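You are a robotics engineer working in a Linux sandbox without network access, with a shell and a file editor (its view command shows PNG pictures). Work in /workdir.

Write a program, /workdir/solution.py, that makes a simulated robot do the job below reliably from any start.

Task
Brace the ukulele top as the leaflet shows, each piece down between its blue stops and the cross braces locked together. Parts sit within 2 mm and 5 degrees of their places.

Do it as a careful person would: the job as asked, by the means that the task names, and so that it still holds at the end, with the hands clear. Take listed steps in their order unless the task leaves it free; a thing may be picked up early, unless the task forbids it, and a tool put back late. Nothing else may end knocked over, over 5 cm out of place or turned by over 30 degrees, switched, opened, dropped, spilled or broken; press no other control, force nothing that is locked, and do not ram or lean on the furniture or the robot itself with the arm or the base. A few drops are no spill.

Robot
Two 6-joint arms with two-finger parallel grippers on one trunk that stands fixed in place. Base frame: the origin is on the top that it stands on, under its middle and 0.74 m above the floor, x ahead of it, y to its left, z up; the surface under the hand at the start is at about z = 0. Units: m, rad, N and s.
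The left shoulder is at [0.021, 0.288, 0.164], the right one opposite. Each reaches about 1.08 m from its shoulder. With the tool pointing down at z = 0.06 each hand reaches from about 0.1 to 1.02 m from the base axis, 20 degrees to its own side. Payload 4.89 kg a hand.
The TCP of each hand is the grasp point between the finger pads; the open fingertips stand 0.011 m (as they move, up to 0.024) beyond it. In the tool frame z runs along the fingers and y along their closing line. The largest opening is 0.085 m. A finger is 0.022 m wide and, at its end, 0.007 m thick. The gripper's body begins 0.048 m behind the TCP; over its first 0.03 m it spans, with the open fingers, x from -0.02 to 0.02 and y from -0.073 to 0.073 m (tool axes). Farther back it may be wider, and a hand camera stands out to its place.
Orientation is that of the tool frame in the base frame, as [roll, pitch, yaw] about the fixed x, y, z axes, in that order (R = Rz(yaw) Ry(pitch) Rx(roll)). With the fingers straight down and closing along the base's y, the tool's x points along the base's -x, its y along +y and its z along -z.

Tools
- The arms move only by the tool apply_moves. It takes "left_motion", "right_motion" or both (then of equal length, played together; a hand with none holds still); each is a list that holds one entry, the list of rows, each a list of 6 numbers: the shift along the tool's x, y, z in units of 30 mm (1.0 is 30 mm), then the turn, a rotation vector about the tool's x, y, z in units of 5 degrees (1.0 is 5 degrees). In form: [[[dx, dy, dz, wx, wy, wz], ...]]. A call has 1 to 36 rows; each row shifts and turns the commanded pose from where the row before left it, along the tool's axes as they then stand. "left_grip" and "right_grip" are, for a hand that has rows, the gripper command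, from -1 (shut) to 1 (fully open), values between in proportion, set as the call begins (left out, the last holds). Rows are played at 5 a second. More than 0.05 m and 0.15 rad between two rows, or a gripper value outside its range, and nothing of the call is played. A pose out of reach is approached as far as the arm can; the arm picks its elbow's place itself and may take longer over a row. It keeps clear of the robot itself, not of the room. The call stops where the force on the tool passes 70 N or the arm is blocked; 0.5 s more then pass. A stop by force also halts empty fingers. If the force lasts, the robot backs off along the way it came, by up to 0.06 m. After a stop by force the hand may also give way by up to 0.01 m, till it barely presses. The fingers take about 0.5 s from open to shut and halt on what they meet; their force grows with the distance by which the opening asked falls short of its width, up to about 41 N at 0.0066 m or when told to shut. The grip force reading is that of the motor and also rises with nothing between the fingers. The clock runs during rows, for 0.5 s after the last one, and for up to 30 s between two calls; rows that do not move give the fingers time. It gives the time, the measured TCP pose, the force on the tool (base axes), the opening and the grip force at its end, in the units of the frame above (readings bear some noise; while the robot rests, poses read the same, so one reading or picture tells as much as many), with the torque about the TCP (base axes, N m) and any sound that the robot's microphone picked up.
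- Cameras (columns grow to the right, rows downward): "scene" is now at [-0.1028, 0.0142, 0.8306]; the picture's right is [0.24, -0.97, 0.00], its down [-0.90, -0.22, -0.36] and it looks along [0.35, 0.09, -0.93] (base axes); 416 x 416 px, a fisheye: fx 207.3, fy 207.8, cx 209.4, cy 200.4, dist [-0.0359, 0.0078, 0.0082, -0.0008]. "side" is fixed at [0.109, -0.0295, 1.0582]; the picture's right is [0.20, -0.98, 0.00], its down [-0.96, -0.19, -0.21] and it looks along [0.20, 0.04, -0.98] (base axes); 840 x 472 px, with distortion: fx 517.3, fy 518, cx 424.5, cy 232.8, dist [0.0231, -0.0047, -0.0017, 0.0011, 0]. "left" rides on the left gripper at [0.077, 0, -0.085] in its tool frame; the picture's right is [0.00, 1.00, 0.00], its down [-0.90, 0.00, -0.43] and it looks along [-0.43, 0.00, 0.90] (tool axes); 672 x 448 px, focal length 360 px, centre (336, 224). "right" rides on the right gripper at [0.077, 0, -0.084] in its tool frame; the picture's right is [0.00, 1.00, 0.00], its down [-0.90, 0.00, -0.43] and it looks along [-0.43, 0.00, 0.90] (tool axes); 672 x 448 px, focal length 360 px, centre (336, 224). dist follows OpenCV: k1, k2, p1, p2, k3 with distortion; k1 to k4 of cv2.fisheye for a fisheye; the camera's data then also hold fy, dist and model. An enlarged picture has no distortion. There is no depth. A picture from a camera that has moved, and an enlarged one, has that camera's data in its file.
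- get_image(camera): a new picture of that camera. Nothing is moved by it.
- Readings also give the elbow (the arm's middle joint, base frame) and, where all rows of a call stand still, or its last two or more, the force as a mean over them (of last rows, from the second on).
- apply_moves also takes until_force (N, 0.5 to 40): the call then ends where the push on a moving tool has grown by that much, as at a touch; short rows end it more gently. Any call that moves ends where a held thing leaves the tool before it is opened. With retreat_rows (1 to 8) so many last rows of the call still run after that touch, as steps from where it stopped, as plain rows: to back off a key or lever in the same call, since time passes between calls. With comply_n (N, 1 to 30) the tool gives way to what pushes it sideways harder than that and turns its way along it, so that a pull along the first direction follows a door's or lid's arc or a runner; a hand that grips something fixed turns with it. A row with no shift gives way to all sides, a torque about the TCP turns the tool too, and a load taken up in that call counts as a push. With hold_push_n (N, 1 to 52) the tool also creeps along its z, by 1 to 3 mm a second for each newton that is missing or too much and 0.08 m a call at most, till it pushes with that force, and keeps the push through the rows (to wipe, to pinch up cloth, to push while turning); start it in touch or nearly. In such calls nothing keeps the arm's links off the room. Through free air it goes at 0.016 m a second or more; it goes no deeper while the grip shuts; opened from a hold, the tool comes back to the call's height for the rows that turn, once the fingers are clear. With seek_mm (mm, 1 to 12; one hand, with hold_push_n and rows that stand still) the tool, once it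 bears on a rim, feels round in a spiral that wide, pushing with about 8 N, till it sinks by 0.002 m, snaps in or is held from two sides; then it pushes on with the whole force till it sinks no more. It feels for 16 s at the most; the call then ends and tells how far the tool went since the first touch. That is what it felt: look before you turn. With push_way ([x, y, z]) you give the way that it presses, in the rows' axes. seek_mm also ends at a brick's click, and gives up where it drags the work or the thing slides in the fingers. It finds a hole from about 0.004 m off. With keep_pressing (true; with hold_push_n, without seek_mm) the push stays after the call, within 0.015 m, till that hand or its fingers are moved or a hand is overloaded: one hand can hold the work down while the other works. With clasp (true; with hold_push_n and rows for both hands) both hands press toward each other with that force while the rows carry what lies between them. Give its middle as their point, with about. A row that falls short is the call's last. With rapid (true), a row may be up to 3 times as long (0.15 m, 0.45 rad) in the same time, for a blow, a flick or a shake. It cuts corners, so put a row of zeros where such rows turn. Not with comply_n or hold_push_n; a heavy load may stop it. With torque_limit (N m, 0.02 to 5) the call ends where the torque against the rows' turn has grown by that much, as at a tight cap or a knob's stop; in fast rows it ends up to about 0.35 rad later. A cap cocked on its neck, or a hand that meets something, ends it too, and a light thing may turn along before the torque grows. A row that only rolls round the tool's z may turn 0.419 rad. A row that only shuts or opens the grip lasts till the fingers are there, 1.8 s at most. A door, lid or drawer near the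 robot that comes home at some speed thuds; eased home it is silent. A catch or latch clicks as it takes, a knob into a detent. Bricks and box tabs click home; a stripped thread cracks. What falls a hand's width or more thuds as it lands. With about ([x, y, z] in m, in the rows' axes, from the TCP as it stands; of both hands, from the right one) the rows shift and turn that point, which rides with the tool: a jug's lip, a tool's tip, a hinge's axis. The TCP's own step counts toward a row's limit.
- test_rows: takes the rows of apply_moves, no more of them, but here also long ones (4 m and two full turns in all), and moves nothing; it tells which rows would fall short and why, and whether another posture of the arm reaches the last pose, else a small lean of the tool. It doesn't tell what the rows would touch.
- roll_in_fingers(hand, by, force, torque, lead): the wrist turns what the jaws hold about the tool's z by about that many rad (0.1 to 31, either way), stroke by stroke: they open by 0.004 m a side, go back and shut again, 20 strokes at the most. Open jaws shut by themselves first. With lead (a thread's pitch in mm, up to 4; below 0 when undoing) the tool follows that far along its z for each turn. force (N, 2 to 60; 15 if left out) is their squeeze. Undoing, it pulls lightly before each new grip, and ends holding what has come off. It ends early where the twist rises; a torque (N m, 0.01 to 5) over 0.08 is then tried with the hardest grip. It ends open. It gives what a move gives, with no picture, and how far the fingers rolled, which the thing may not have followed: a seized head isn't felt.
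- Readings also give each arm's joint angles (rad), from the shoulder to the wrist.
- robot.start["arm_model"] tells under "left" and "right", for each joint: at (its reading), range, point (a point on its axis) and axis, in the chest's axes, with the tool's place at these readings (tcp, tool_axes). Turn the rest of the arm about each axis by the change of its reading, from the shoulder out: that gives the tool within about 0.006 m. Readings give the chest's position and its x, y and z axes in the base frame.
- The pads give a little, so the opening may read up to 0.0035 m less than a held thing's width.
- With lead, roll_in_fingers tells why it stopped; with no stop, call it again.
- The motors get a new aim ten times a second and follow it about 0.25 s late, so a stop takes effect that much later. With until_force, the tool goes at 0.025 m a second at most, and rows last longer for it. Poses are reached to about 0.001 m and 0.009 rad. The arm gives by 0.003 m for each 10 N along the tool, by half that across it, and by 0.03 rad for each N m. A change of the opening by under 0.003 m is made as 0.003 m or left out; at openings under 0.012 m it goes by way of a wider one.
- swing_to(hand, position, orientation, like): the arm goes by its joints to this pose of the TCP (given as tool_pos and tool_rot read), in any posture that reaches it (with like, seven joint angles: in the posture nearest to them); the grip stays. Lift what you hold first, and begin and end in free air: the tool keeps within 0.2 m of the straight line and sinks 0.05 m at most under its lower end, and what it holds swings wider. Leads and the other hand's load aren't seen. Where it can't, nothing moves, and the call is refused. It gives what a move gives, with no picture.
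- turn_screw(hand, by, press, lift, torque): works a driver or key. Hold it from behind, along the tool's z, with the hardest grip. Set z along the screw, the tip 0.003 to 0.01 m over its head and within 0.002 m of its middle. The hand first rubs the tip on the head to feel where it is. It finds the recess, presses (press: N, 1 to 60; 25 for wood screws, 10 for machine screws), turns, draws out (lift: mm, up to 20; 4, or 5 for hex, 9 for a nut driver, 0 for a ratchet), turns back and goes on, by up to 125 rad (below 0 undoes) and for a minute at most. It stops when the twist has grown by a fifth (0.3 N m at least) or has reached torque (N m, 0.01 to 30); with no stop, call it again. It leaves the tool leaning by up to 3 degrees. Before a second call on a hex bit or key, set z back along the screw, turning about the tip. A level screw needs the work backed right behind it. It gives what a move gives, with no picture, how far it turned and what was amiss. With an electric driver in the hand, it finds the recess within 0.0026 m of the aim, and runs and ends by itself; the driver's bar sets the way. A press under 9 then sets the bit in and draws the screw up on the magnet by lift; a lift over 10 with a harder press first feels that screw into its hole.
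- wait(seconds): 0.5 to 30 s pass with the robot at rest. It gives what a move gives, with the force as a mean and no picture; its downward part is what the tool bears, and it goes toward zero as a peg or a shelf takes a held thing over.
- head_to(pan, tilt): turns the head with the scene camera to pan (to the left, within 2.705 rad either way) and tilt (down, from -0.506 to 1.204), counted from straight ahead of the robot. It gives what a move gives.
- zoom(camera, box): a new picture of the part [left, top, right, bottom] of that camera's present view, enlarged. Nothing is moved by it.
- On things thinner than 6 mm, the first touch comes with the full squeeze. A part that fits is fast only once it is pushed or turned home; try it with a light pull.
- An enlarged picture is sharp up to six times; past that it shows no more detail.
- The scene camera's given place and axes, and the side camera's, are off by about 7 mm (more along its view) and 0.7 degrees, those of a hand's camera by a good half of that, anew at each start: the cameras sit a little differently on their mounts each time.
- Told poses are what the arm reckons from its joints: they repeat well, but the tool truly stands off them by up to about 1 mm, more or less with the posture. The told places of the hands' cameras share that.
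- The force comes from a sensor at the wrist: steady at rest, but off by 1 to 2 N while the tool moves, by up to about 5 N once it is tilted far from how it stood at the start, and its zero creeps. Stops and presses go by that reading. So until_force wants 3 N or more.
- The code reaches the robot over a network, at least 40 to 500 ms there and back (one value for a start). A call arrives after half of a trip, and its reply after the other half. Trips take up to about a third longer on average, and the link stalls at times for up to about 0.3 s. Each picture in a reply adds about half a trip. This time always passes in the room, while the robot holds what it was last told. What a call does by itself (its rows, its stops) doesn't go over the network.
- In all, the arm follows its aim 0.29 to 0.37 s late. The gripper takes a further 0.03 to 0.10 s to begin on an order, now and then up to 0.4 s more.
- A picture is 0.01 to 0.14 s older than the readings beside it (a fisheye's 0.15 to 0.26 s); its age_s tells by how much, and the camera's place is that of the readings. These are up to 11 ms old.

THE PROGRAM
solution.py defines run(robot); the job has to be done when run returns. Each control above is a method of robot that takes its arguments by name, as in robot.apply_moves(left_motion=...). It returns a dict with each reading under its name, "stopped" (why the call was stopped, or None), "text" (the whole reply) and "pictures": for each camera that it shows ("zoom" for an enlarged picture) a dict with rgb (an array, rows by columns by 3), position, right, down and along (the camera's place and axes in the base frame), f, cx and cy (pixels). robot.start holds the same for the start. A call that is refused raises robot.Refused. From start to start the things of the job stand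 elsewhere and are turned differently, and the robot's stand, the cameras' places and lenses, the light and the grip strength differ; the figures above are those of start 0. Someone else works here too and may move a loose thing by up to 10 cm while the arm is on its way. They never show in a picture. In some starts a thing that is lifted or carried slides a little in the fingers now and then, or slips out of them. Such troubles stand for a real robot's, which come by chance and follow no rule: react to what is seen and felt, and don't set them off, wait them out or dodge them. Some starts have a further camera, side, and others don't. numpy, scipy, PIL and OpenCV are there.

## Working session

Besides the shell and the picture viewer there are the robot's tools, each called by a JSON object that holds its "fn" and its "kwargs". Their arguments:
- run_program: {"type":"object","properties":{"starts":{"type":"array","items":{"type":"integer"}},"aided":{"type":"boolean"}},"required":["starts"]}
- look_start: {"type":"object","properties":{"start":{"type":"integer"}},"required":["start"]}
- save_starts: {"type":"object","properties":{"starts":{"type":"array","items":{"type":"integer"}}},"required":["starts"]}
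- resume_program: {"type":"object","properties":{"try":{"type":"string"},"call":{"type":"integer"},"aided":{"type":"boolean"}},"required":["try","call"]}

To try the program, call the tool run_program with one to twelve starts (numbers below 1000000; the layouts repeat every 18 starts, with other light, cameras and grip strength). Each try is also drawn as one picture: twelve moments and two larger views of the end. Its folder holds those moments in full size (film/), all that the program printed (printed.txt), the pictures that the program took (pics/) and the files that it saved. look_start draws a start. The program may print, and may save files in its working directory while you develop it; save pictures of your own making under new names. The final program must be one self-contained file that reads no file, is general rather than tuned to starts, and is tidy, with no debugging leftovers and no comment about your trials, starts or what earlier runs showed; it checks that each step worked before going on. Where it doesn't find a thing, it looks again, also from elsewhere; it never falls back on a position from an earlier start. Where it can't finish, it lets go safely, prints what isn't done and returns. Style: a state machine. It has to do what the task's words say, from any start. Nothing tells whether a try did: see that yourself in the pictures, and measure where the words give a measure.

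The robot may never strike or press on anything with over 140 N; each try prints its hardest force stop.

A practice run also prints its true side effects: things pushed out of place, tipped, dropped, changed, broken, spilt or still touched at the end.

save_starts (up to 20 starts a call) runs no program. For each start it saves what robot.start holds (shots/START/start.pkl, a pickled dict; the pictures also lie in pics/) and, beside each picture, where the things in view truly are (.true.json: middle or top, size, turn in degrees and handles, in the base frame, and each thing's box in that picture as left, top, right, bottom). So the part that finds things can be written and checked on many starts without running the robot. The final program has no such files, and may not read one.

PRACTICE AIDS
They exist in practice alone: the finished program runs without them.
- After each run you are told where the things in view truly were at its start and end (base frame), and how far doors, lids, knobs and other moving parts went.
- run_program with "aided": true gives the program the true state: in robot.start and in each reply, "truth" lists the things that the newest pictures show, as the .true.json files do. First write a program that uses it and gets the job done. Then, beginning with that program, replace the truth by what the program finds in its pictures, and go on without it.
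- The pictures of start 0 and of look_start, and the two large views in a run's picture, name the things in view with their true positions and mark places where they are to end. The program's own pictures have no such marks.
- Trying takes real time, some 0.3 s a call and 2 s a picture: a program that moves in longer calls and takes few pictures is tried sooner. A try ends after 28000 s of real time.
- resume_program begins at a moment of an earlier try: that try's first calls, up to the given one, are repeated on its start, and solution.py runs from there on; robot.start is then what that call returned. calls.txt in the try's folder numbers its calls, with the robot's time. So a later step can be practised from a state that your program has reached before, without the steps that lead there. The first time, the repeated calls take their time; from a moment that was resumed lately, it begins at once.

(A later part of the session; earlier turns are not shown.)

```bash
cd /workdir && cat src/60_job*
```

```text
# ---------------------------------------------------------------- the job

MOST_TRIES, MOST_SETBACKS = 20, 50
LOOKOUT = 0.36
STATIONS = ([hanging(0.36, y, LOOKOUT, math.copysign(math.pi / 2, -y)) for y in (0.26, 0.03, -0.01, -0.2)]
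            + [hanging(x, y, LOOKOUT, math.pi) for x in (0.22, 0.52) for y in (0.2, -0.2)]
            + [hanging(0.42, y, LOOKOUT, 0) for y in (0.42, 0, -0.42)])


def joint_shift(stalls):
    """The shift at which the upper cross brace most likely drops into the lower one.

    `stalls` lists the shifts at which it stuck, each with its height then. It sticks half-way
    down if it is off along one of the braces, and on top if it is off along both.
    """
    shifts = np.array(list(itertools.product(np.arange(-10, 11) * 0.2 * MM, repeat=2)))

    def clears(shift):
        return 1 / (1 + np.exp((abs(shifts - shift).T - JOINT_PLAY) / 0.00017))

    belief = np.exp(-0.5 * (norm(shifts, axis=1) / 0.0004) ** 2)
    for shift, height in stalls:
        x, y = clears(shift)
        belief *= 0.02 + ((1 - x) * (1 - y) if height > 0.013 else x + y - 2 * x * y)
    return max(shifts, key=lambda shift: belief @ clears(shift).prod(0))


class Job:
    """The state machine. Each state is a method that returns the next state."""

    def __init__(self, robot):
        self.robot = robot
        self.arms = [Arm(robot, "right", -1), Arm(robot, "left", 1)]
        self.bench = Bench(self.arms)
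        self.parts = self.bench.parts
        self.arm, self.part = self.arms[0], self.parts[0]
        self.plan = self.held = self.failed = self.trouble = None
        self.stations, self.false_leads = list(STATIONS), []

    def run(self):
        state, setbacks = self.survey, 0
        while state:
            try:
                state = state()
            except (Setback, self.robot.Refused) as trouble:
                print(f"{self.part.name}, {state.__name__}: {trouble}")
                setbacks, self.failed, self.trouble = setbacks + 1, state, trouble
                state = None if state == self.finish else self.recover if setbacks < MOST_SETBACKS else self.finish
        undone = [part.name for part in self.parts if not part.done]
        print("Not in place: " + ", ".join(undone) if undone else "The top is braced.")

    # ------------------------------------------------------------ states

    def survey(self):
        """Each hand learns the board's place and its camera's mount, and looks over its side."""
        bench = self.bench
        for arm in (arm for arm in self.arms if arm.board is None):
            towards = -arm.side * math.pi / 2
            side_view = self.look_from(arm, hanging(0.36, 0.04 + 0.23 * arm.side, LOOKOUT, towards))
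            for x, y in ((0.36, 0.05), (0.3, -0.05), (0.42, 0.15)):
                views = [self.look_from(arm, hanging(x, y, LOOKOUT, towards))]
                board = find_board(views[0], self.parts)
                if board is not None:
                    break
            else:
                return self.finish
            x, y = board[:2, 3]
            if bench.leaflet is NOTHING:
                front = find_leaflet(self.look_from(arm, hanging(x - 0.03, y + 0.03 * arm.side, 0.34, math.pi) @ twist(ry=-0.5)), board)
                bench.leaflet = NOTHING if front is None else LEAFLET.at(front)
            views.append(self.look_from(arm, hanging(x, y, 0.2, -towards)))
            arm.go(hanging(x, y, 0.2, math.pi), hanging(x, y, 0.12, math.pi))
            views.append(arm.look())
            for some, reach in ((views[:2], 0.012), (views, 0.004)):
                board, support = fit(some, "stop", bench.stops, board, (10, 10, 0.3, 0.05, 0.05, 3), reach, calibrate=True)
            if support < 0.6:
                raise Setback("the stops are not plain to see")
            bench.board = arm.board = board
            bench.side_views.append(side_view)
            for view in (side_view, views[0]):
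                self.notice(view, [part for part in self.parts if part.brace == (arm.side < 0)])
        return self.choose

    def choose(self):
        """Turns to the next piece in the leaflet's order."""
        undone = [part for part in self.parts if not part.done]
        if not undone:
            return self.inspect
        self.part = undone[0]
        if self.part.tries > MOST_TRIES:
            return self.finish
        if self.stations and any(part.at is None for part in undone):
            return self.search
        if self.part.at is None:
            self.part.tries += MOST_TRIES // 2
            self.stations, self.false_leads = list(STATIONS), []
            return self.choose
        return self.study

    def search(self):
        """Looks for missing pieces from the next station."""
        station = self.stations.pop(0)
        arms = [arm for arm in self.arms if arm.reaches(station)]
        if arms:
            arm = min(arms, key=lambda arm: arm.radius(station) - 0.15 * (arm is self.arm))
            self.notice(self.look_from(arm, station), self.parts)
        return self.choose

    def study(self):
        """Looks at the piece from two sides to learn how it lies and which piece it is."""
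        part, bench = self.part, self.bench
        arm, spots = bench.viewpoints(part)
        views = [self.look_from(arm, spot, part.blank.at(part.at).points) for spot in spots]
        T, support = measure_part(views, part, bench.board, bench.obstacles(part))
        if support < 0.55:
            self.false_leads.append(part.at @ part.middle)
            raise Setback("it is not where it was seen")
        part.at = T
        if part.foot and abs(T[2, 3] - part.foot) < 0.001:
            bench.plate_rest = PLATE_REST.at(T)
        if not part.notch:
            return self.decide
        guesses = [(max(notch_seen(view, brace, T @ pose(yaw=yaw)) for view in views), i, yaw)
                   for i, brace in enumerate(self.parts) if brace.notch and not brace.done for yaw in (0, math.pi)]
        (second, _, _), (best, i, yaw) = sorted(guesses)[-2:]
        if best < second + 0.2:
            self.plan = bench.plan_aside(part) if part.tries % 2 else None
            if self.plan is None:
                raise Setback("its notch is not plain to see")
            return self.pick
        brace = self.parts[i]
        part.at, brace.at = brace.at, T @ pose(yaw=yaw)
        return self.decide if brace is part else self.choose

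    def decide(self):
        """Plans the piece's way to its place or, if there is none, what to move aside first."""
        part, bench = self.part, self.bench
        if part is not next(part for part in self.parts if not part.done):
            self.plan = bench.plan_aside(part)
        else:
            self.plan = bench.plan_placing(part)
            if self.plan is None:
                others = [other for other in self.parts[self.parts.index(part) + 1:] if other.at is not None]
                others.sort(key=lambda other: other.body.at(other.at).clearance(part.body.at(part.at)))
                for away in [[other] for other in others] + list(itertools.combinations(others, 2)):
                    if bench.plan_placing(part, *away):
                        self.part, away[0].done = away[0], False
                        return self.study
                self.plan = bench.plan_aside(part)
        return self.drag if self.plan is None else self.pick

    def drag(self):
        """Draws a piece that the fingers cannot get round into the open, pressing lightly on its top."""
        arm, start, goal = self.bench.plan_drag(self.part)
        if self.notice(self.look_from(arm, raised(start, 0.09), opening=0.04), self.parts):
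            return self.choose
        arm.go(raised(start, 0.025), opening=0.0)
        if not arm.feel(raised(start, -0.006), 4, 0.002) or arm.tool[2, 3] > start[2, 3] + 0.006:
            raise Setback("it is not where it was seen")
        arm.go(raised(arm.tool, -0.002))
        arm.feel(at_height(goal, arm.tool[2, 3]), 15)
        arm.go(raised(arm.tool, 0.06), pace=0.015)
        self.part.at = goal @ inverse(start) @ self.part.at
        self.lose(self.part)
        return self.choose

    def pick(self):
        """Takes hold of the piece, after a last look at it and its neighbours."""
        part, (arm, grip) = self.part, self.plan.first
        view = self.look_from(arm, backed(part.at @ grip.pose, 0.09), opening=grip.width + PICK_PLAY)
        part.tries += 1
        if self.notice(view, self.parts):
            return self.choose
        T, support = fit_part([view], part, part.at, RESTING, 0.005, self.bench.obstacles(part))
        if support < 0.6:
            T, support = fit_part([view], part, part.at, (5, 5, 3, 8, 3, 5), 0.005, self.bench.obstacles(part))
        if support < 0.24:
            raise Setback("it is not where it was seen")
        part.at = T
        self.take(self.plan.first)
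        self.refit_held([arm.look()], (8, 1, 0.5, 0.1, 0.3, 1), 0.01)
        return self.hand_over if self.plan.meeting is not None else self.deliver()

    def hand_over(self):
        """Gives a piece that lay on its side to the other hand, a quarter turn round."""
        part, (giver, grip), (taker, next_grip) = self.part, self.plan.first, self.plan.last
        self.carry(self.plan.meeting @ grip.pose)
        part.at = giver.tool @ self.held
        taker.travel(backed(part.at @ next_grip.pose, 0.09), next_grip.width + PICK_PLAY)
        giving = (PALM + fingers(giver.opening)).at(giver.tool)
        part.at, _ = fit_part([taker.look()], part, part.at, (4, 3, 3, 1, 2, 2), 0.005, giving)
        self.take(self.plan.last)
        giver.grip(grip.width + PICK_PLAY)
        giver.go(backed(giver.tool, 0.08), pace=0.015)
        giver.park()
        self.refit_held([taker.look()], (5, 1, 2, 0.5, 2, 1), 0.008)
        return self.deliver()

    def set_aside(self):
        """Lays the held piece on a free spot of the table."""
        arm = self.arm
        spot = self.bench.free_spot(self.part, arm, self.held)
        self.carry(raised(spot, 0.018))
        arm.feel(raised(spot, -0.006), 5, 0.002)
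        self.release(arm.tool @ self.held)
        return self.choose

    def seat(self):
        """Lines the held piece up with its stops and lowers it between them."""
        arm, part = self.arm, self.part
        hover = 0.034 if part.notch == "down" else 0.025
        self.carry(raised(plumb(arm.board @ self.plan.slot @ inverse(self.held)), hover))
        stalls = []
        for _ in range(12 if part.notch == "down" else 5):
            goal, point = self.line_up()
            shift = (arm.board @ part.place)[:2, :2] @ joint_shift(stalls)
            arm.go(pose(*shift, hover - 0.012) @ goal, pace=0.005)
            arm.settle(pose(*shift) @ goal, point)
            if not arm.feel(at_height(arm.tool, goal[2, 3] - 0.007), 4, 0.0015):
                raise Setback("it did not touch down")
            miss = (apply(arm.tool, point) - apply(goal, point)) @ (arm.board @ part.place)[:3, :3]
            if part.notch == "down" and miss[2] > 0.0066:
                stalls.append((miss[:2], miss[2]))
            elif miss[2] < (0.0052 if part.notch == "down" else 0.011):
                arm.push(10)
                if arm.tool[2, 3] - goal[2, 3] < 0.0035:
                    self.release(arm.board @ self.plan.slot)
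                    return self.check
            arm.go(at_height(arm.tool, goal[2, 3] + hover), pace=0.005)
        raise Setback("it does not go down between its stops")

    def check(self):
        """Presses on the piece to feel that it is down, and sees that it lies between its stops."""
        arm, part = self.arm, self.part
        part.at, lookout, opening = arm.board @ part.place, arm.tool, arm.opening
        for x in (-0.2, 0.2) if part.brace else (0,):
            top = hanging(*apply(part.at, part.size * (x, 0, 1)) + (0, 0, tip(0.0)), heading(lookout))
            arm.go(raised(top, 0.025), opening=0.0)
            if not arm.feel(raised(top, -0.005), 8, 0.002) or abs(arm.tool[2, 3] - top[2, 3]) > 0.0015:
                raise Setback("it is not down")
            arm.go(raised(arm.tool, 0.025))
        arm.go(lookout, opening=opening)
        part.miss = self.in_place(arm.look(), part)
        if part.miss is None:
            raise Setback("it does not lie between its stops")
        part.done = True
        return self.choose

    def inspect(self):
        """Looks the finished top over, and takes up again whatever has left its place."""
        arm, doubtful = self.arm, list(self.parts)
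        for x, y, towards in ((0, -0.04, -math.pi / 2), (0, 0.04, math.pi / 2), (-0.04, 0, math.pi), (0, 0, 0)):
            station = hanging(*arm.board[:2, 3] + (x, y), 0.24, towards)
            if doubtful and arm.reaches(station):
                view = self.look_from(arm, station)
                doubtful = [part for part in doubtful if self.in_place(view, part) is None]
        for part in doubtful:
            self.lose(part)
        return self.choose if doubtful else self.finish

    def recover(self):
        """Frees the hands after a setback and has the piece looked for again."""
        for arm in self.arms:
            if arm is not self.arm and arm.tool[2, 3] < 0.25:
                self.withdraw(arm)
                arm.park()
        if self.arm.holding and self.held is not None and self.failed != self.set_aside:
            return self.set_aside
        self.let_go(self.arm)
        if isinstance(self.trouble, Unreachable):
            self.arm.draw_in()
        if any(arm.board is None for arm in self.arms):
            return self.survey
        if self.held is not None or not isinstance(self.trouble, Unreachable):
            self.lose(self.part)
        return self.choose

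    def finish(self):
        """Sets down whatever is held and takes both hands away."""
        for arm in self.arms:
            self.let_go(arm)
            arm.park()

    # ------------------------------------------------------------ steps that states share

    def look_from(self, arm, station, at=None, opening=None):
        for other in self.arms:
            if other is not arm:
                other.park()
        self.arm = arm
        arm.travel(station, opening)
        return arm.look(at)

    def lose(self, part):
        """Forgets where the piece is and plans to look for it, first round that place."""
        self.stations = list(STATIONS)
        if part.at is not None:
            x, y = (self.arm.tool if part is self.part and self.held is not None else part.at)[:2, 3]
            self.stations[:0] = [pose(x, y, 0, towards) @ hanging(0.04, 0, LOOKOUT, 0) for towards in (math.pi, math.pi / 2)]
        part.at, part.done, self.held = None, False, None
        part.tries += 1

    def notice(self, view, parts):
        """Brings the places of these loose pieces up to date. Tells whether one had been moved."""
        bench, loose = self.bench, [part for part in parts if not part.done]
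        gone = [part for part in loose if part.at is not None and is_gone(view, part, bench.obstacles(part))]
        for part in gone:
            self.lose(part)
        for part in loose:
            if part.at is None:
                ruled_out = [A for A, B in itertools.combinations(self.false_leads, 2) if apart(A, B) < 0.015]
                part.at = sight_part(view, part, bench.board, ruled_out, bench.pieces(), bench.obstacles())
        return bool(gone)

    def take(self, hold):
        """Goes in by feel and shuts the fingers on the piece."""
        part, (arm, grip), failed = self.part, hold, self.bench.failed_picks
        T = part.at @ grip.pose
        deeper = 0.001 * min(2, sum(apart(T, F) < 0.03 for _, F in failed))
        failed.append((arm, T))
        arm.go(backed(T, grip.depth + 0.03))
        if arm.feel(backed(T, -deeper), 5):
            if offset(arm.tool, T)[2] > max(0.002, grip.depth - 0.006):
                raise Setback("the fingers met something")
            arm.go(backed(arm.tool, 0.001 + tip(grip.width) - tip(arm.opening)))
        arm.grip(grip.width - 0.011 if grip.width > 0.025 else 0.0)     # shut fingers would reach deeper
        if not arm.holding or abs(arm.opening - grip.width) > 0.003:
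            raise Setback("the fingers did not shut on it")
        failed.pop()
        miss = offset(T, arm.tool)
        self.arm, self.held = arm, pose(-miss[0], 0, -miss[2]) @ inverse(grip.pose)

    def refit_held(self, views, doubt, reach):
        """Measures how the piece sits in the fingers."""
        arm = self.arm
        tips = arm.tool @ pose(z=tip(arm.opening) - 0.005)
        T, support = fit_part(views, self.part, arm.tool @ self.held, doubt, reach, NOTHING, tips)
        if support < 0.4:
            raise Setback("it does not sit right in the fingers")
        self.held, self.part.at = inverse(arm.tool) @ T, T

    def deliver(self):
        return self.set_aside if self.plan.slot is None else self.seat

    def carry(self, goal):
        goals = self.bench.route(self.part, self.arm, self.held, goal)
        self.arm.test(*goals)
        self.arm.go(*goals, pace=0.02)
        if not self.arm.holding:
            raise Setback("it slipped out of the fingers")

    def see_board(self, view, hiders):
        """The board's frame as this view shows it."""
        board, support = fit([view], "stop", self.bench.stops, self.arm.board, (3, 3, 1.5, 0, 0, 0.7), 0.004, hiders)
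        if support < 0.5:
            raise Setback("the stops are not plain to see")
        return board

    def line_up(self):
        """The tool pose that seats the held piece, and the point in the hand that matters most."""
        arm, part, slot = self.arm, self.part, self.plan.slot
        view = arm.look()
        self.refit_held([view], (0.7, 0.7, 2, 0.5, 1, 1), 0.006)
        if part.brace:
            end = part.blank.at(self.held).points[:, 0].max()
            stretches = [box(-12, 12, -8, 8, 5, 25).at(arm.tool @ pose(x)) for x in (end - 0.008, 0.022)]
            self.refit_held([arm.look(stretch.points) for stretch in stretches], (1, 1, 4, 0.5, 3, 1), 0.002)
        board = at_height(self.see_board(view, self.bench.pieces()), arm.board[2, 3])
        if part.notch == "down":
            board = board @ pose(*next(other.miss for other in self.parts if other.notch == "up"))
        anchor = apply(part.place, np.array([NOTCH_AT * MM if part.notch else 0, 0, 0]))
        goal = plumb(board @ slot @ inverse(self.held))
        point = apply(self.held @ inverse(slot), anchor)
        return pose(*apply(board, anchor) - apply(goal, point)) @ goal, point

    def in_place(self, view, part):
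        """The piece's small shift from its place, in the board's axes, or None if it is not there."""
        board = self.see_board(view, self.bench.pieces())
        hiders = self.bench.pieces(part) + self.bench.stops.at(board)
        T, support = fit_part([view], part, board @ part.place, (2, 2, 0.2, 0.05, 0.05, 2), 0.003, hiders)
        miss = offset(board @ part.place, T)
        if support < 0.5 or norm(miss[:2]) > 0.0016 or abs(miss[5]) > 3.5 * DEG:
            return None
        return part.place[:3, :2] @ np.clip(miss[:2], -0.0005, 0.0005)

    def release(self, at):
        self.withdraw(self.arm)
        self.part.at, self.held = at, None

    def withdraw(self, arm):
        """Opens the fingers, if they hold something, and draws them back."""
        if arm.holding:
            arm.grip(arm.opening + RELEASE_PLAY)
        arm.go(backed(arm.tool, 0.07), pace=0.015)

    def let_go(self, arm):
        """Lowers what the hand holds until it rests, and leaves it there."""
        if arm.holding:
            arm.feel(at_height(arm.tool, 0.0), 5)
        if arm.tool[2, 3] < 0.25:
            self.withdraw(arm)


def run(robot):
    Job(robot).run()
```

```bash
cd /workdir && cat src/00* src/10* src/15* src/20* src/25*
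```

```text
"""Braces the ukulele top: bridge plate, both cross braces, straight brace and the two blocks.

The hand cameras find the board and the pieces by fitting their outlines. A state machine
(`Job`) then takes one piece after the other, lines it up with its blue stops, seats it and
checks it by eye and by touch. A piece that is moved or lost is looked for again.
Lengths are in metres and angles in radians unless millimetres or degrees are named.
"""

import collections
import copy
import functools
import itertools
import math

import cv2
import numpy as np
from numpy.linalg import norm
from scipy.spatial import ConvexHull
from scipy.spatial.transform import Rotation

MM = 0.001
DEG = math.pi / 180


# ---------------------------------------------------------------- poses

def pose(x=0.0, y=0.0, z=0.0, yaw=0.0):
    c, s = math.cos(yaw), math.sin(yaw)
    return np.array([[c, -s, 0, x], [s, c, 0, y], [0, 0, 1, z], [0, 0, 0, 1.0]])


def twist(x=0.0, y=0.0, z=0.0, rx=0.0, ry=0.0, rz=0.0):
    """The pose made of a shift and a rotation vector."""
    T = pose(x, y, z)
    T[:3, :3] = cv2.Rodrigues(np.array([rx, ry, rz], float))[0]
    return T


def spanned(x, y):
    """The rotation that has these x and y axes."""
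    T = pose()
    T[:3, :3] = Rotation.from_matrix(np.stack([x, y, np.cross(x, y)], 1)).as_matrix()
    return T


def inverse(T):
    back = pose(*-T[:3, 3] @ T[:3, :3])
    back[:3, :3] = T[:3, :3].T
    return back


def offset(A, B):
    """Shift and rotation vector that lead from A to B, in A's axes."""
    D = inverse(A) @ B
    return np.r_[D[:3, 3], Rotation.from_matrix(D[:3, :3]).as_rotvec()]


def apply(T, points):
    return points @ T[:3, :3].T + T[:3, 3]


def heading(T):
    return math.atan2(T[1, 0], T[0, 0])


def wrap(angle):
    return (angle + math.pi) % (2 * math.pi) - math.pi


def raised(T, by):
    return pose(z=by) @ T


def at_height(T, z):
    return raised(T, z - T[2, 3])


def apart(A, B):
    return float(norm(A[:3, 3] - B[:3, 3]))


def hanging(x, y, z, towards):
    """A tool pose with the fingers down and the camera on the side `towards`."""
    return pose(x, y, z, towards) @ np.diag([1.0, -1.0, -1.0, 1.0])


def plumb(T):
    return hanging(*T[:3, 3], heading(T))


def backed(T, by):
    """The tool pose drawn back along the fingers."""
    return T @ pose(z=-by)


AXES = np.vstack([np.eye(3), -np.eye(3)])
RIGHT_ANGLES = [spanned(x, y).round() for x in AXES for y in AXES if x @ y == 0]


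def squared(T):
    """The turn by right angles that comes nearest to the pose's."""
    return max(RIGHT_ANGLES, key=lambda R: np.trace(R.T @ T))


# ---------------------------------------------------------------- bodies

class Body:
    """A set of convex solids, each given by sixteen corners and ten planes, which may repeat."""

    def __init__(self, corners=np.zeros((0, 16, 3)), planes=np.zeros((0, 10, 4))):
        self.corners, self.planes = corners, planes

    def __add__(self, other):
        return Body(np.vstack([self.corners, other.corners]), np.vstack([self.planes, other.planes]))

    @property
    def points(self):
        return self.corners.reshape(-1, 3)

    def at(self, T):
        return Body(apply(T, self.corners), self.planes @ inverse(T))

    def heights(self, points):
        """How far the points lie above each plane of each solid."""
        return np.tensordot(points, self.planes[..., :3], (-1, -1)) + self.planes[..., 3]

    def clearance(self, other):
        """A lower bound on the distance to the other body; negative where the two overlap."""
        mine = self.heights(other.corners).min(1).max(-1)
        theirs = other.heights(self.corners).min(1).max(-1)
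        return np.maximum(mine.T, theirs).min(initial=1.0)

    def hides(self, eye, points, margin):
        """Which of the points the body, grown by the margin, hides from the eye."""
        a, b = self.heights(eye) - margin, self.heights(points) - margin
        t = a / np.where(a == b, 1e-12, a - b)
        enter = np.where(a >= b, t, 0).max(-1)
        leave = np.where(a < b, t, 1).min(-1)
        return (np.maximum(enter, 0) < np.minimum(leave, 1)).any(-1)


NOTHING = Body()


def hull(corners):
    """The solid round these corners, which are given in millimetres."""
    corners = MM * np.array(corners, float)
    planes = np.unique(ConvexHull(corners).equations.round(7), axis=0)
    return Body(np.resize(corners, (1, 16, 3)), np.resize(planes, (1, 10, 4)))


def loft(*layers):
    """The solid through two or three level rectangles (z, x0, x1, y0, y1)."""
    return hull([(x, y, z) for z, x0, x1, y0, y1 in layers for x in (x0, x1) for y in (y0, y1)])


def pillar(rx, ry, z0, z1):
    """An eight-sided prism round an ellipse with these radii."""
    return hull([(sx * rx * a, sy * ry * b, z) for sx in (1, -1) for sy in (1, -1)
                 for a, b in ((1, 0.45), (0.45, 1)) for z in (z0, z1)])


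def box(x0, x1, y0, y1, z0, z1):
    return loft((z0, x0, x1, y0, y1), (z1, x0, x1, y0, y1))


def pair(body):
    """The body and its copy half a turn round."""
    return body + body.at(pose(yaw=math.pi))


# ---------------------------------------------------------------- the gripper

WIDE_OPEN = 0.085
PICK_PLAY, RELEASE_PLAY = 0.012, 0.008      # how much wider than a piece the fingers open
PALM = (pillar(38, 45, -160, -48) + pillar(46, 46, -300, -150)
        + box(38, 103, -35, 35, -120, -66) + box(-63, -30, -30, 30, -115, -72))


def tip(opening):
    """How far the fingertips stand beyond the TCP at this opening."""
    return 0.92 * math.sqrt(0.05715 ** 2 - (opening / 2 - 0.0049) ** 2) - 0.0286


@functools.lru_cache(None)
def fingers(opening):
    """Both fingers with their links, in the tool frame."""
    end, y = tip(opening) / MM, opening / MM / 2
    return pair(box(-11, 11, y, y + 7, end - 6, end) + box(-11, 11, y, y + 13.5, end - 38, end - 6)
                + loft((end - 36, -15, 15, y + 2, y + 20), (end - 43, -20, 20, y + 2, y + 33), (-70, -20, 20, 5, 73)))


@functools.lru_cache(None)
def hand_room(width, play):
    """The room that the hand needs to come in along its fingers and shut on this width."""
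    opened = fingers(width + play)
    return PALM + fingers(width) + opened + opened.at(pose(z=-0.025))


# ---------------------------------------------------------------- the kit

TOP_HEIGHT = 0.0208     # the ukulele top's upper face above the table
STOP_HEIGHT = 0.006
JOINT_PLAY = 0.0005     # how far the cross braces may be out of line and still lock
NOTCH_AT, NOTCH_WIDTH, SCALLOP, BRACE_END = -23, 9.3, 32, 7.5       # millimetres

TABLE = box(-300, 1000, -900, 900, -50, 0)
BOARD = box(-173, 167, -132, 132, -21, 0)
WALL = box(-1200, 1200, 425, 700, -50, 900)     # behind the bench, in the board's frame
LEAFLET_WIDTH, LEAFLET_LEAN = 420, math.atan2(134, 265)
LEAFLET = loft((0, -10, 193, -215, 215), (270, 126, 137, -215, 215))
PLATE_REST = pair(box(16, 24, -20, 20, -9, 0))

Grip = collections.namedtuple("Grip", "pose width depth cost")


class Part:
    """One piece of the kit. Its frame has x along it and the origin in the middle of its foot.

    `at` is where it was last seen, or None; `foot` is how high above the table it is laid out.
    """

    def __init__(self, name, wood, size, place, foot=0.0, notch=None):
        self.name, self.wood, self.foot, self.notch = name, wood, foot, notch
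        self.brace = wood == "spruce"
        self.size = np.array(size) * MM
        self.middle = pose(z=self.size[2] / 2)
        self.blank, self.body = self.shape(*size, None), self.shape(*size, notch)
        self.place = pose(place[0] * MM, place[1] * MM, 0, place[2] * DEG)
        self.stops = pair(self.stop(*size[:2])).at(self.place)
        self.grips = list(self.list_grips())
        self.at, self.done, self.miss, self.tries = None, False, None, 0

    def shape(self, length, width, height, notch):
        end, side = length / 2, width / 2
        if not self.brace:
            return box(-end, end, -side, side, 0, height)

        def stretch(x0, x1):
            flat = np.clip((x0, x1), SCALLOP - end, end - SCALLOP)
            return loft((0, x0, x1, -side, side), (BRACE_END, x0, x1, -side, side), (height, *flat, -side, side))

        if not notch:
            return stretch(-end, end)
        x0, x1, z = NOTCH_AT - NOTCH_WIDTH / 2, NOTCH_AT + NOTCH_WIDTH / 2, 0 if notch == "up" else height / 2
        return stretch(-end, x0) + stretch(x1, end) + box(x0, x1, -side, side, z, z + height / 2)

    @staticmethod
    def stop(length, width):
        end, side = length / 2 + 0.5, width / 2 + 0.5
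        bars = [(end, end + 5, -side - 5, side + 5),
                (end - 8.5, end, side, side + 5), (end - 8.5, end, -side - 5, -side)]
        return sum((loft((0, x0, x1, y0, y1), (4.1, x0, x1, y0, y1), (5.9, x0 + 1.8, x1 - 1.8, y0 + 1.8, y1 - 1.8))
                    for x0, x1, y0, y1 in bars), NOTHING)

    def extent(self, T):
        """The part's size along the axes in which it has this square pose."""
        return abs(T[:3, :3] @ self.size)

    def turned(self, rotation):
        return self.middle @ rotation @ inverse(self.middle)

    def lies(self):
        """Each way in which it can rest on a level face, with its longer side along x."""
        found = {}
        for rotation in RIGHT_ANGLES:
            length, width, height = self.extent(rotation)
            if length > width and height < min(4.5 * width, 0.06):
                key = rotation[2, 2], rotation[2, 1]
                found.setdefault(key if self.brace else height, pose(z=height / 2) @ rotation @ inverse(self.middle))
        return list(found.values())

    def slots(self):
        """Its place on the board in each of the ways round that come to the same."""
        turns = [R for R in RIGHT_ANGLES if abs(R.diagonal()).all()]
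        if self.brace:
            turns = [R for R in turns if R[2, 2] > 0 and (R[0, 0] > 0 or not self.notch)]
        return [self.place @ self.turned(R) for R in turns]

    def list_grips(self):
        """Tool poses, in the part's frame, that hold it and show its near end to the camera."""
        shifts = np.array([0, 8, -8, 18, -18, 30, 45, 60]) * MM
        for rotation, shift, lean in itertools.product(RIGHT_ANGLES, shifts, (0, 0.25, -0.25, 0.5, -0.5)):
            length, width, height = self.extent(rotation.T)
            spare = SCALLOP * MM if self.brace else 0.003
            if width > 0.066 or height > 0.06 or length / 2 - shift > 0.084 or abs(shift) > length / 2 - spare:
                continue
            full = min(0.022, height - np.clip(0.2 * height, 0.0012, 0.003))
            for depth in {full, full + 0.7 * self.foot, full if lean or self.foot else 0.55 * full}:
                tips = twist(shift, 0, depth - height / 2 - 0.011 * abs(lean), ry=lean)
                T = backed(self.middle @ rotation @ tips, tip(width))
                cost = 3 * abs(shift) / length + 10 * width + 10 * abs(lean) + 8 * max(0, 1 - depth / full)
                cost += 2 * (depth < 0.004) + 1.5 * bool(self.notch and abs(T[0, 3] - NOTCH_AT * MM) < 0.016)
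                yield Grip(T, width, depth, cost)

    def spine(self, T):
        """Points along the middle of the part lying at T."""
        return apply(T @ self.middle, np.linspace(-0.4, 0.4, 15)[:, None] * (self.size[0], 0, 0))

    def level_frame(self, T):
        """A level frame at the middle of the part lying at T, with x along its flatter long side."""
        along = T[:2, 0] if abs(T[2, 0]) < 0.7 else T[:2, 2]
        return pose(*(T @ self.middle)[:3, 3], math.atan2(along[1], along[0]))


def kit():
    """The pieces in the leaflet's order. Places count from the crossing, x towards the tail."""
    half = -NOTCH_AT * math.sqrt(0.5)
    return [Part("bridge plate", "rosewood", (64, 24, 5), (74, 0, 90), foot=0.009),
            Part("lower cross brace", "spruce", (194, 8, 16), (half, half, 45), notch="up"),
            Part("upper cross brace", "spruce", (194, 8, 16), (half, -half, -45), notch="down"),
            Part("straight brace", "spruce", (140, 8, 15), (-102, 0, 90)),
            Part("end block", "mahogany", (52, 14, 58), (142, 0, 90)),
            Part("neck block", "mahogany", (44, 28, 52), (-144, 0, 90))]
```

```bash
cd /workdir && cat src/40* src/50*
```

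```text
# ---------------------------------------------------------------- moving

TRAVEL = 0.33           # height at which an empty hand passes over everything on the bench
PARK = (0.45, 0.5, 0.36)        # where the left hand waits; the right one waits opposite
ELBOW_ROOM = 0.255      # how near to its own base an arm can bring its wrist
WALL_ROOM = 0.12        # how far from the wall the hand may turn freely


class Setback(Exception):
    """A step did not work out."""


class Unreachable(Setback):
    """The robot says that a move would fall short. Nothing has moved."""


class Arm:
    """One arm with its gripper and camera. `board` is the board's frame as this arm finds it."""

    def __init__(self, robot, name, side):
        self.robot, self.name, self.side = robot, name, side
        self.readings, self.lens = robot.start, Lens()
        model = robot.start["arm_model"][name]
        self.real = [i for i, axis in enumerate(model["axis"]) if norm(axis) > 0.5]
        self.zero = np.array(model["at"])[self.real]
        self.limits = np.array(model["range"])[self.real]
        self.pivots = np.array(model["point"])[self.real] + robot.start["chest position"]
        self.axes = np.array(model["axis"])[self.real]
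        self.axes /= norm(self.axes, axis=1)[:, None]
        self.home = self.tool
        self.first_picture = robot.start["pictures"][name]
        self.board, self.barred = None, []

    def read(self, key):
        return np.array(self.readings[f"{self.name}_{key}"])

    @property
    def tool(self):
        T = pose(*self.read("tool_pos"))
        T[:3, :3] = Rotation.from_euler("xyz", self.read("tool_rot")).as_matrix()
        return T

    @property
    def opening(self):
        return float(np.clip(self.read("grip_width"), 0, WIDE_OPEN).round(4))

    @property
    def holding(self):
        return self.opening > 0.004 and self.read("grip_force") > 10

    def forward(self, q):
        T, pivots, axes = pose(), [], []
        for pivot, axis, angle in zip(self.pivots, self.axes, q - self.zero):
            pivots.append(apply(T, pivot))
            axes.append(T[:3, :3] @ axis)
            step = twist(0, 0, 0, *(axis * angle))
            step[:3, 3] = pivot - step[:3, :3] @ pivot
            T = T @ step
        return T @ self.home, np.array(pivots), np.array(axes)

    def solve(self, goal):
        """The joint angles for this tool pose in the arm's usual posture, or None."""
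        q = self.zero.copy()
        q[5] += wrap(heading(goal) - heading(self.home)) * self.axes[5, 2]
        for _ in range(40):
            T, pivots, axes = self.forward(q)
            miss = offset(T, goal)
            if norm(miss) < 3e-4:
                q[5] = wrap(q[5])
                return q
            J = np.hstack([np.cross(axes, T[:3, 3] - pivots) @ T[:3, :3], axes @ T[:3, :3]]).T
            step = np.linalg.solve(J.T @ J + 1e-5 * np.eye(6), J.T @ miss)
            q = q + step * min(1, 0.3 / abs(step).max())
        return None

    def outwards(self, T):
        """Where the wrist is, seen from above the arm's base."""
        return backed(T, 0.22)[:2, 3] - self.pivots[0, :2]

    def radius(self, T):
        return norm(self.outwards(T))

    def reaches(self, goal):
        x, y = self.pivots[0, :2]
        own_base, trunk, other_base, other_hand = norm(
            goal[:2, 3] - [(x, y), (0, 0), (x, -y), (PARK[0], -self.side * PARK[1])], axis=1)
        if min(own_base, trunk) < 0.15 or other_base < 0.31 or other_hand < 0.23 or self.radius(goal) < ELBOW_ROOM:
            return False
        if any(norm(offset(T, goal) * [1, 1, 0.2, 0.1, 0.1, 0.1]) < 0.04 for T in self.barred):
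            return False
        q = self.solve(goal)
        return q is not None and bool(((q > self.limits[:, 0] + 0.04) & (q < self.limits[:, 1] - 0.04)).all())

    def turn(self, start, goal):
        """The change of heading between two poses, the way round that the wrist allows."""
        turn = wrap(heading(goal) - heading(start))
        a, b = self.solve(start), self.solve(goal)
        if a is None or b is None:
            return turn
        by_joints = (b - a)[[0, 5]] @ self.axes[[0, 5], 2]
        return by_joints + wrap(turn - by_joints)

    def line(self, start, goal, pace):
        """Eased poses along the straight line, bent round the arm's own base."""
        turn = self.turn(start, goal)
        lean = offset(pose(yaw=turn) @ start, goal)[3:]
        n = math.ceil(max(apart(start, goal) / pace, (abs(turn) + norm(lean)) / 0.13)) + 2
        steps = np.minimum(np.minimum(np.arange(n), np.arange(n)[::-1]) * 0.4 + 0.3, 1)
        nearest, path = min(ELBOW_ROOM, self.radius(start), self.radius(goal)), []
        for t in np.cumsum(steps) / steps.sum():
            T = pose(yaw=turn * t) @ start @ twist(0, 0, 0, *(lean * t))
            T[:3, 3] = start[:3, 3] + t * (goal[:3, 3] - start[:3, 3])
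            T[:2, 3] += self.outwards(T) * max(0, nearest / self.radius(T) - 1)
            path.append(T)
        return path

    def path(self, goals, pace):
        poses = [self.tool]
        for goal in goals:
            if norm(offset(poses[-1], goal)) > 1e-5:
                poses += self.line(poses[-1], goal, pace)
        return poses[1:] or poses

    def rows(self, path):
        return [(offset(a, b) / ([0.03] * 3 + [5 * DEG] * 3)).tolist() for a, b in zip([self.tool] + path, path)]

    def test(self, *goals):
        """Asks the robot whether it can go through the goals, and bars the last one if it cannot."""
        path = self.path(goals, 0.04)
        rows = self.rows(path[::-math.ceil(len(path) / 36)][::-1])
        answer = self.robot.test_rows(**{self.name + "_motion": [rows]})["text"]
        if "every row is in reach" not in answer:
            self.barred.append(goals[-1])
            raise Unreachable(answer)

    def play(self, path, opening=None, **options):
        """Sends the poses as rows. Tells whether a touch that was asked for ended them."""
        if opening is not None:
            options[self.name + "_grip"] = float(np.clip(2 * opening / WIDE_OPEN - 1, -1, 1))
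        rows = self.rows(path)
        for first in range(0, len(rows), 36):
            self.readings = self.robot.apply_moves(**{self.name + "_motion": [rows[first:first + 36]]}, **options)
            stopped = self.readings["stopped"] or ("out of reach" in self.readings["text"] and "out of reach")
            if stopped and "until_force" in options and "force on the tool" in stopped:
                return True
            if stopped:
                raise Setback(stopped)
        return False

    def go(self, *goals, opening=None, pace=0.04):
        """Moves through the goals in free air."""
        path = self.path(goals, pace)
        self.play(path + [path[-1]] * 2, opening)

    def off_wall(self, T):
        """The pose, drawn back from the wall if it is too near for the hand to turn."""
        if self.board is None:
            return T
        lack = apply(inverse(self.board), T[:3, 3])[1] + WALL_ROOM - WALL.points[:, 1].min()
        return pose(*-max(0, lack) * self.board[:3, 1]) @ T

    def travel(self, goal, opening=None):
        """Takes the empty hand up, over the bench and down to the goal."""
        if opening is not None and self.tool[2, 3] < 0.12:
            self.go(at_height(self.tool, 0.15))
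        start, end = (at_height(T, max(TRAVEL, T[2, 3])) for T in (self.tool, goal))
        goals = start, self.off_wall(start), self.off_wall(end), end, goal
        self.test(*goals)
        self.go(*goals, opening=opening)

    def park(self):
        spot = hanging(*np.multiply(PARK, (1, self.side, 1)), math.pi)
        if apart(self.tool, spot) > 0.01:
            self.travel(spot)

    def draw_in(self):
        """Brings the raised hand a little nearer to the middle of its arm's reach."""
        way = np.array([0.42, 0.25 * self.side]) - self.tool[:2, 3]
        self.go(pose(*way * min(1, 0.08 / norm(way))) @ self.tool)

    def feel(self, goal, force, pace=0.005):
        """Moves slowly towards the goal. Tells whether something was touched on the way."""
        return self.play(self.path([goal], pace), until_force=force)

    def settle(self, goal, point):
        """Brings the tool over the goal, above all this point of its frame.

        The arm leaves out very small steps, so each correction rides on a short lift.
        """
        for _ in range(5):
            turn = wrap(heading(goal) - heading(self.tool))
            miss = (apply(goal, point) - apply(self.tool, point))[:2]
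            if norm(miss) < 0.00035 and abs(turn) < 0.4 * DEG:
                return
            pivot = pose(*apply(self.tool, point))
            aim = pose(*miss) @ pivot @ pose(yaw=turn * (abs(turn) > 0.35 * DEG)) @ inverse(pivot) @ self.tool
            self.go(raised(aim, 0.004), aim, pace=0.004)

    def push(self, force):
        """Presses down while giving way sideways, then takes the load off again."""
        self.play([self.tool] * 8, hold_push_n=force, comply_n=1)
        self.play([raised(self.tool, 0.3 * MM * max(0, self.read("wrist_force")[2] - 1))] * 2)

    def grip(self, opening):
        self.play([self.tool] * 3, opening)

    def sight(self, T, opening):
        """What the camera would have before it with the tool at T."""
        sight = Sight(self.first_picture, self.lens, fingers(opening).at(T))
        sight.told = T @ inverse(self.home) @ sight.told
        return sight

    def look(self, at=None):
        """A new picture, enlarged round the given points if there are any."""
        here = self.sight(self.tool, self.opening)
        if at is None:
            picture = self.robot.get_image(camera=self.name)["pictures"][self.name]
        else:
            uv = here.project(at)
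            half = np.clip(((np.ptp(uv, axis=0) / 2 + 25) / here.size).max(), 0.15, 0.5) * here.size
            middle = np.clip((uv.min(0) + uv.max(0)) / 2, half, here.size - half)
            window = [int(v) for v in (*(middle - half), *(middle + half))]
            picture = self.robot.zoom(camera=self.name, box=window)["pictures"]["zoom"]
        return View(picture, self.lens, here.own)


# ---------------------------------------------------------------- planning

Hold = collections.namedtuple("Hold", "arm grip")
Plan = collections.namedtuple("Plan", "cost first last meeting slot")
Plan.__doc__ = """Who picks a part up, who sets it down, where it changes hands and where it goes."""


class Bench:
    """What is known of the bench, and which holds and ways that leaves free."""

    def __init__(self, arms):
        self.arms, self.parts = arms, kit()
        self.stops = sum((part.stops for part in self.parts), NOTHING)
        self.board = None
        self.leaflet = self.plate_rest = NOTHING
        self.side_views, self.failed_picks = [], []

    def floor(self):
        return TABLE + BOARD.at(self.board) + self.plate_rest

    def pieces(self, *without):
        return sum((p.body.at(p.at) for p in self.parts if p.at is not None and p not in without), NOTHING)

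    def obstacles(self, *without):
        return self.pieces(*without) + self.leaflet + (self.stops + WALL).at(self.board)

    def crowding(self, body, *without):
        """A cost for how narrowly the body fits in, or None if it does not."""
        floor = self.floor()
        if body.clearance(floor) < 0:
            return None
        room = body.clearance(self.obstacles(*without) + floor.at(pose(z=-0.008)))
        return 4 * max(0, 1 - room / 0.008) ** 2 if room > 0.002 else None

    def picks(self, part, *away):
        """The holds by which the part can be lifted, with their costs."""
        if self.pieces(part, *away).hides(raised(part.at, 10)[:3, 3], part.spine(raised(part.at, 0.004)), 0.002).any():
            return
        for grip in part.grips:
            T = part.at @ grip.pose
            crowding = self.crowding(hand_room(grip.width, PICK_PLAY).at(T), part, *away) if T[2, 2] < -0.65 else None
            for arm in self.arms if crowding is not None else ():
                if all(map(arm.reaches, (T, backed(T, 0.09), at_height(backed(T, 0.09), TRAVEL)))):
                    across = 10 * max(0, arm.side * (self.board[1, 3] - T[1, 3]))
                    outwards = 20 * max(0, abs((T @ pose(0.1))[1, 3]) - 0.42)
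                    failed = sum(a is arm and norm(offset(T, F) * ([1] * 3 + [0.02] * 3)) < 0.008 for a, F in self.failed_picks)
                    yield grip.cost + crowding + across + outwards + 10 * (1 + T[2, 2]) + 2 * failed, Hold(arm, grip)

    def slots(self, part, hold, *away):
        """The ways round in which the part, so held, goes into its place, with their costs."""
        arm, grip = hold
        loose = self.pieces(part, *away, *(p for p in self.parts if p.done))
        for slot in part.slots():
            T = arm.board @ slot @ grip.pose
            if T[2, 2] < -0.99 and part.body.at(arm.board @ slot).clearance(loose) > 0.003 and arm.reaches(T):
                crowding = self.crowding(hand_room(grip.width, RELEASE_PLAY).at(T), part, *away)
                if crowding is not None:
                    yield crowding, slot

    def meeting(self, part, first, last):
        """A pose of the part at which one hand can give it to the other, or None."""
        ways = [hold.grip.pose[:3, 2] for hold in (first, last)]
        leans = [np.array([0, -hold.arm.side, -1]) / math.sqrt(2) for hold in (first, last)]
        turn = spanned(*leans) @ inverse(spanned(*ways)) @ inverse(part.middle)
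        body = part.body + sum((hand_room(h.grip.width, PICK_PLAY).at(h.grip.pose) for h in (first, last)), NOTHING)
        spots = itertools.product((0.33, 0.28), (-0.2, -0.1, 0.1, 0.2), (0.11, 0.14))
        for spot in sorted(spots, key=lambda s: s[2] + apart(pose(*s), part.at)):
            T = pose(*spot) @ turn
            if (body.at(T).clearance(self.obstacles(part) + self.floor()) > 0.02
                    and all(h.arm.reaches(backed(T @ h.grip.pose, by)) for h in (first, last) for by in (0, 0.09))):
                return T
        return None

    def relays(self, part, first):
        """The holds, a quarter turn round, by which the other hand can take the part over."""
        arm = next(arm for arm in self.arms if arm is not first.arm)
        giving = hand_room(first.grip.width, PICK_PLAY).at(first.grip.pose)
        for grip in part.grips:
            turn = inverse(first.grip.pose) @ grip.pose
            if abs(turn[0, 0]) > 0.5 > abs(turn[2, 2]):
                if giving.clearance(hand_room(grip.width, PICK_PLAY).at(grip.pose)) > 0.004:
                    yield Hold(arm, grip)

    def plan_relayed(self, part, picks, slots):
        """The best plan with a change of hands. It is only trusted for a part that lies on the table."""
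        if part.blank.at(part.at).clearance(BOARD.at(self.board)) < 0.01:
            return None
        plans = [Plan(cost + last.grip.cost + more, first, last, None, slot)
                 for cost, first in picks[:40] for last in self.relays(part, first) for more, slot in slots(last)]
        for plan in sorted(plans, key=lambda plan: plan.cost):
            meeting = self.meeting(part, plan.first, plan.last)
            if meeting is not None:
                return plan._replace(meeting=meeting)
        return None

    def plan_placing(self, part, *away):
        """The best plan that puts the part in its place, if these other parts were away."""
        picks, plans = sorted(self.picks(part, *away), key=lambda pick: pick[0]), []
        for cost, hold in picks:
            for more, slot in self.slots(part, hold, *away):
                turn = hold.arm.turn(part.at @ hold.grip.pose, self.board @ slot @ hold.grip.pose)
                plans.append(Plan(cost + more + 0.15 * abs(turn), hold, hold, None, slot))
        if plans:
            return min(plans, key=lambda plan: plan.cost)
        return self.plan_relayed(part, picks, lambda hold: self.slots(part, hold, *away))

    def plan_aside(self, part):
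        """The best plan that lays the part on a free spot, turned towards upright if it has fallen over."""
        def uprightness(T):
            return T[2, 2] if part.brace else abs(T[2, 2])

        picks, plan = sorted(self.picks(part), key=lambda pick: pick[0]), None
        if uprightness(part.at) < 0.7:
            plan = self.plan_relayed(part, picks, lambda hold: [(20 * (uprightness(-hold.grip.pose) < 0.7), None)])
        return plan or next((Plan(cost, hold, hold, None, None) for cost, hold in picks), None)

    def plan_drag(self, part):
        """An arm and two tool poses between which shut fingers can draw the part into the open."""
        frame, around = part.level_frame(part.at), self.obstacles(part) + self.floor()
        _, width, height = part.extent(squared(inverse(frame) @ part.at))
        body, hand, moved = part.blank.at(raised(part.at, 0.004)), PALM + fingers(0.0), copy.copy(part)
        starts = [raised(frame, height / 2 + tip(0.0)) @ hanging(0, side * (width / 2 + 0.007), 0, yaw)
                  for side in (0, 0.5, -0.5, 1, -1) for yaw in np.arange(4) * math.pi / 2]
        for distance, way in itertools.product((0.04, 0.025, 0.06, 0.09), heading(frame) + np.arange(8) * math.pi / 4):
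            steps = [pose(d * math.cos(way), d * math.sin(way)) for d in np.linspace(0, distance, 10)]
            moved.at = steps[-1] @ part.at
            if all(body.at(S).clearance(around) > -0.001 for S in steps[2:]) and any(self.picks(moved, part)):
                for T, arm in itertools.product(starts, sorted(self.arms, key=lambda arm: arm.radius(frame))):
                    if (all(hand.at(S @ T).clearance(around) > 0.003 for S in steps)
                            and all(map(arm.reaches, (T, steps[-1] @ T, at_height(T, TRAVEL))))):
                        return arm, T, steps[-1] @ T
        raise Setback("there is no room to take hold of it")

    def free_spot(self, part, arm, held):
        """A tool pose that stands the held part on bare table, with room to take it up again."""
        taken = self.obstacles(part) + BOARD.at(self.board) + self.plate_rest
        lean = squared(held) @ inverse(pose(*-held[:3, 3]) @ held)
        load = part.blank.at(held)
        z = load.at(lean).points[:, 2].max()
        holds = (Hold(*hold) for hold in itertools.product(self.arms, part.grips))
        finals = [hold for hold in holds if (lean @ held @ hold.grip.pose)[2, 2] > 0.99 and any(self.slots(part, hold))]
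        spots = [pose(*self.board[:2, 3]) @ hanging(x, y, z, heading(arm.tool) + turn) @ lean
                 for x in np.arange(-0.22, 0.23, 0.02) for y in np.arange(-0.1, 0.37, 0.02) * arm.side
                 for turn in np.arange(4) * math.pi / 2 + 0.4 * part.tries]
        spots.sort(key=lambda T: apart(T, arm.tool) + 0.05 * abs(wrap(heading(T) - heading(arm.tool))))
        for (room, within), T in itertools.product(((0.06, 0.25), (0.035, 0.25), (0.03, 1)), spots):
            if (apart(T, arm.tool) < within and load.at(T).clearance(taken) > room
                    and (PALM + fingers(WIDE_OPEN)).at(T).clearance(taken) > 0.01
                    and any(view.bare((load + fingers(WIDE_OPEN / 2)).at(T)) for view in self.side_views)
                    and arm.reaches(T) and arm.reaches(at_height(plumb(T), TRAVEL))
                    and (not finals or any(hold.arm.reaches(T @ held @ hold.grip.pose) for hold in finals))):
                return T
        raise Setback("there is no free spot on the table")

    def route(self, part, arm, held, goal):
        """The lowest way on which the held part and the hand pass clear of everything."""
        load = part.body.at(held) + PALM + fingers(arm.opening)
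        obstacles, start = self.obstacles(part) + self.floor(), arm.tool
        tall = self.leaflet + WALL.at(self.board)
        room = min(0.015, 0.9 * min(load.at(T).clearance(tall) for T in (start, goal)))
        detours = [[], [pose(-0.06) @ start]] + [[pose(*(self.board - T)[:2, 3]) @ T] for T in (start, goal)]
        for height, detour in itertools.product(np.arange(max(start[2, 3], goal[2, 3]), 0.42, 0.008), detours):
            goals = [at_height(T, height) for T in (start, *detour, goal)]
            poses = (T for a, b in zip(goals, goals[1:]) for T in arm.line(a, b, 0.015))
            if all(load.at(T).clearance(obstacles) > room for T in poses) and all(map(arm.reaches, goals[1:-1])):
                return goals + [goal]
        raise Setback("there is no free way")

    def viewpoints(self, part):
        """An arm and two poses from which it sees the whole part, as far apart as may be."""
        frame = at_height(part.level_frame(part.at), TRAVEL) @ pose(yaw=(0, 0.35, -0.35)[part.tries % 3])
        points, options = part.blank.at(part.at).points, []
        for arm, yaw in itertools.product(self.arms, np.arange(0, 4, 2 if part.brace else 1) * math.pi / 2):
            spots = []
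            for y in (-0.21, -0.1, 0, 0.1, 0.21):
                row = (frame @ pose(yaw=yaw) @ hanging(x, y, 0, 0) for x in (0.04, 0.1, 0.16, 0.22))
                row = (T for T in row if T[0, 3] > 0.18 and arm.side * T[1, 3] > -0.3 and apart(T, arm.off_wall(T)) == 0
                       and arm.sight(T, arm.opening).shows(points, self.leaflet).all() and arm.reaches(T))
                spots += itertools.islice(row, 1)
            if len(spots) > 1:
                ends = sorted((spots[0], spots[-1]), key=lambda T: apart(T, arm.tool))
                across = max(0, arm.side * (self.board[1, 3] - part.at[1, 3]))
                far = sum(apart(T, frame) for T in ends)
                options.append((apart(*ends) - across - 0.5 * far - 0.01 * abs(arm.turn(arm.tool, ends[0])), arm, ends))
        if not options:
            raise Setback("there is no clear view of it")
        return max(options, key=lambda option: option[0])[1:]
```

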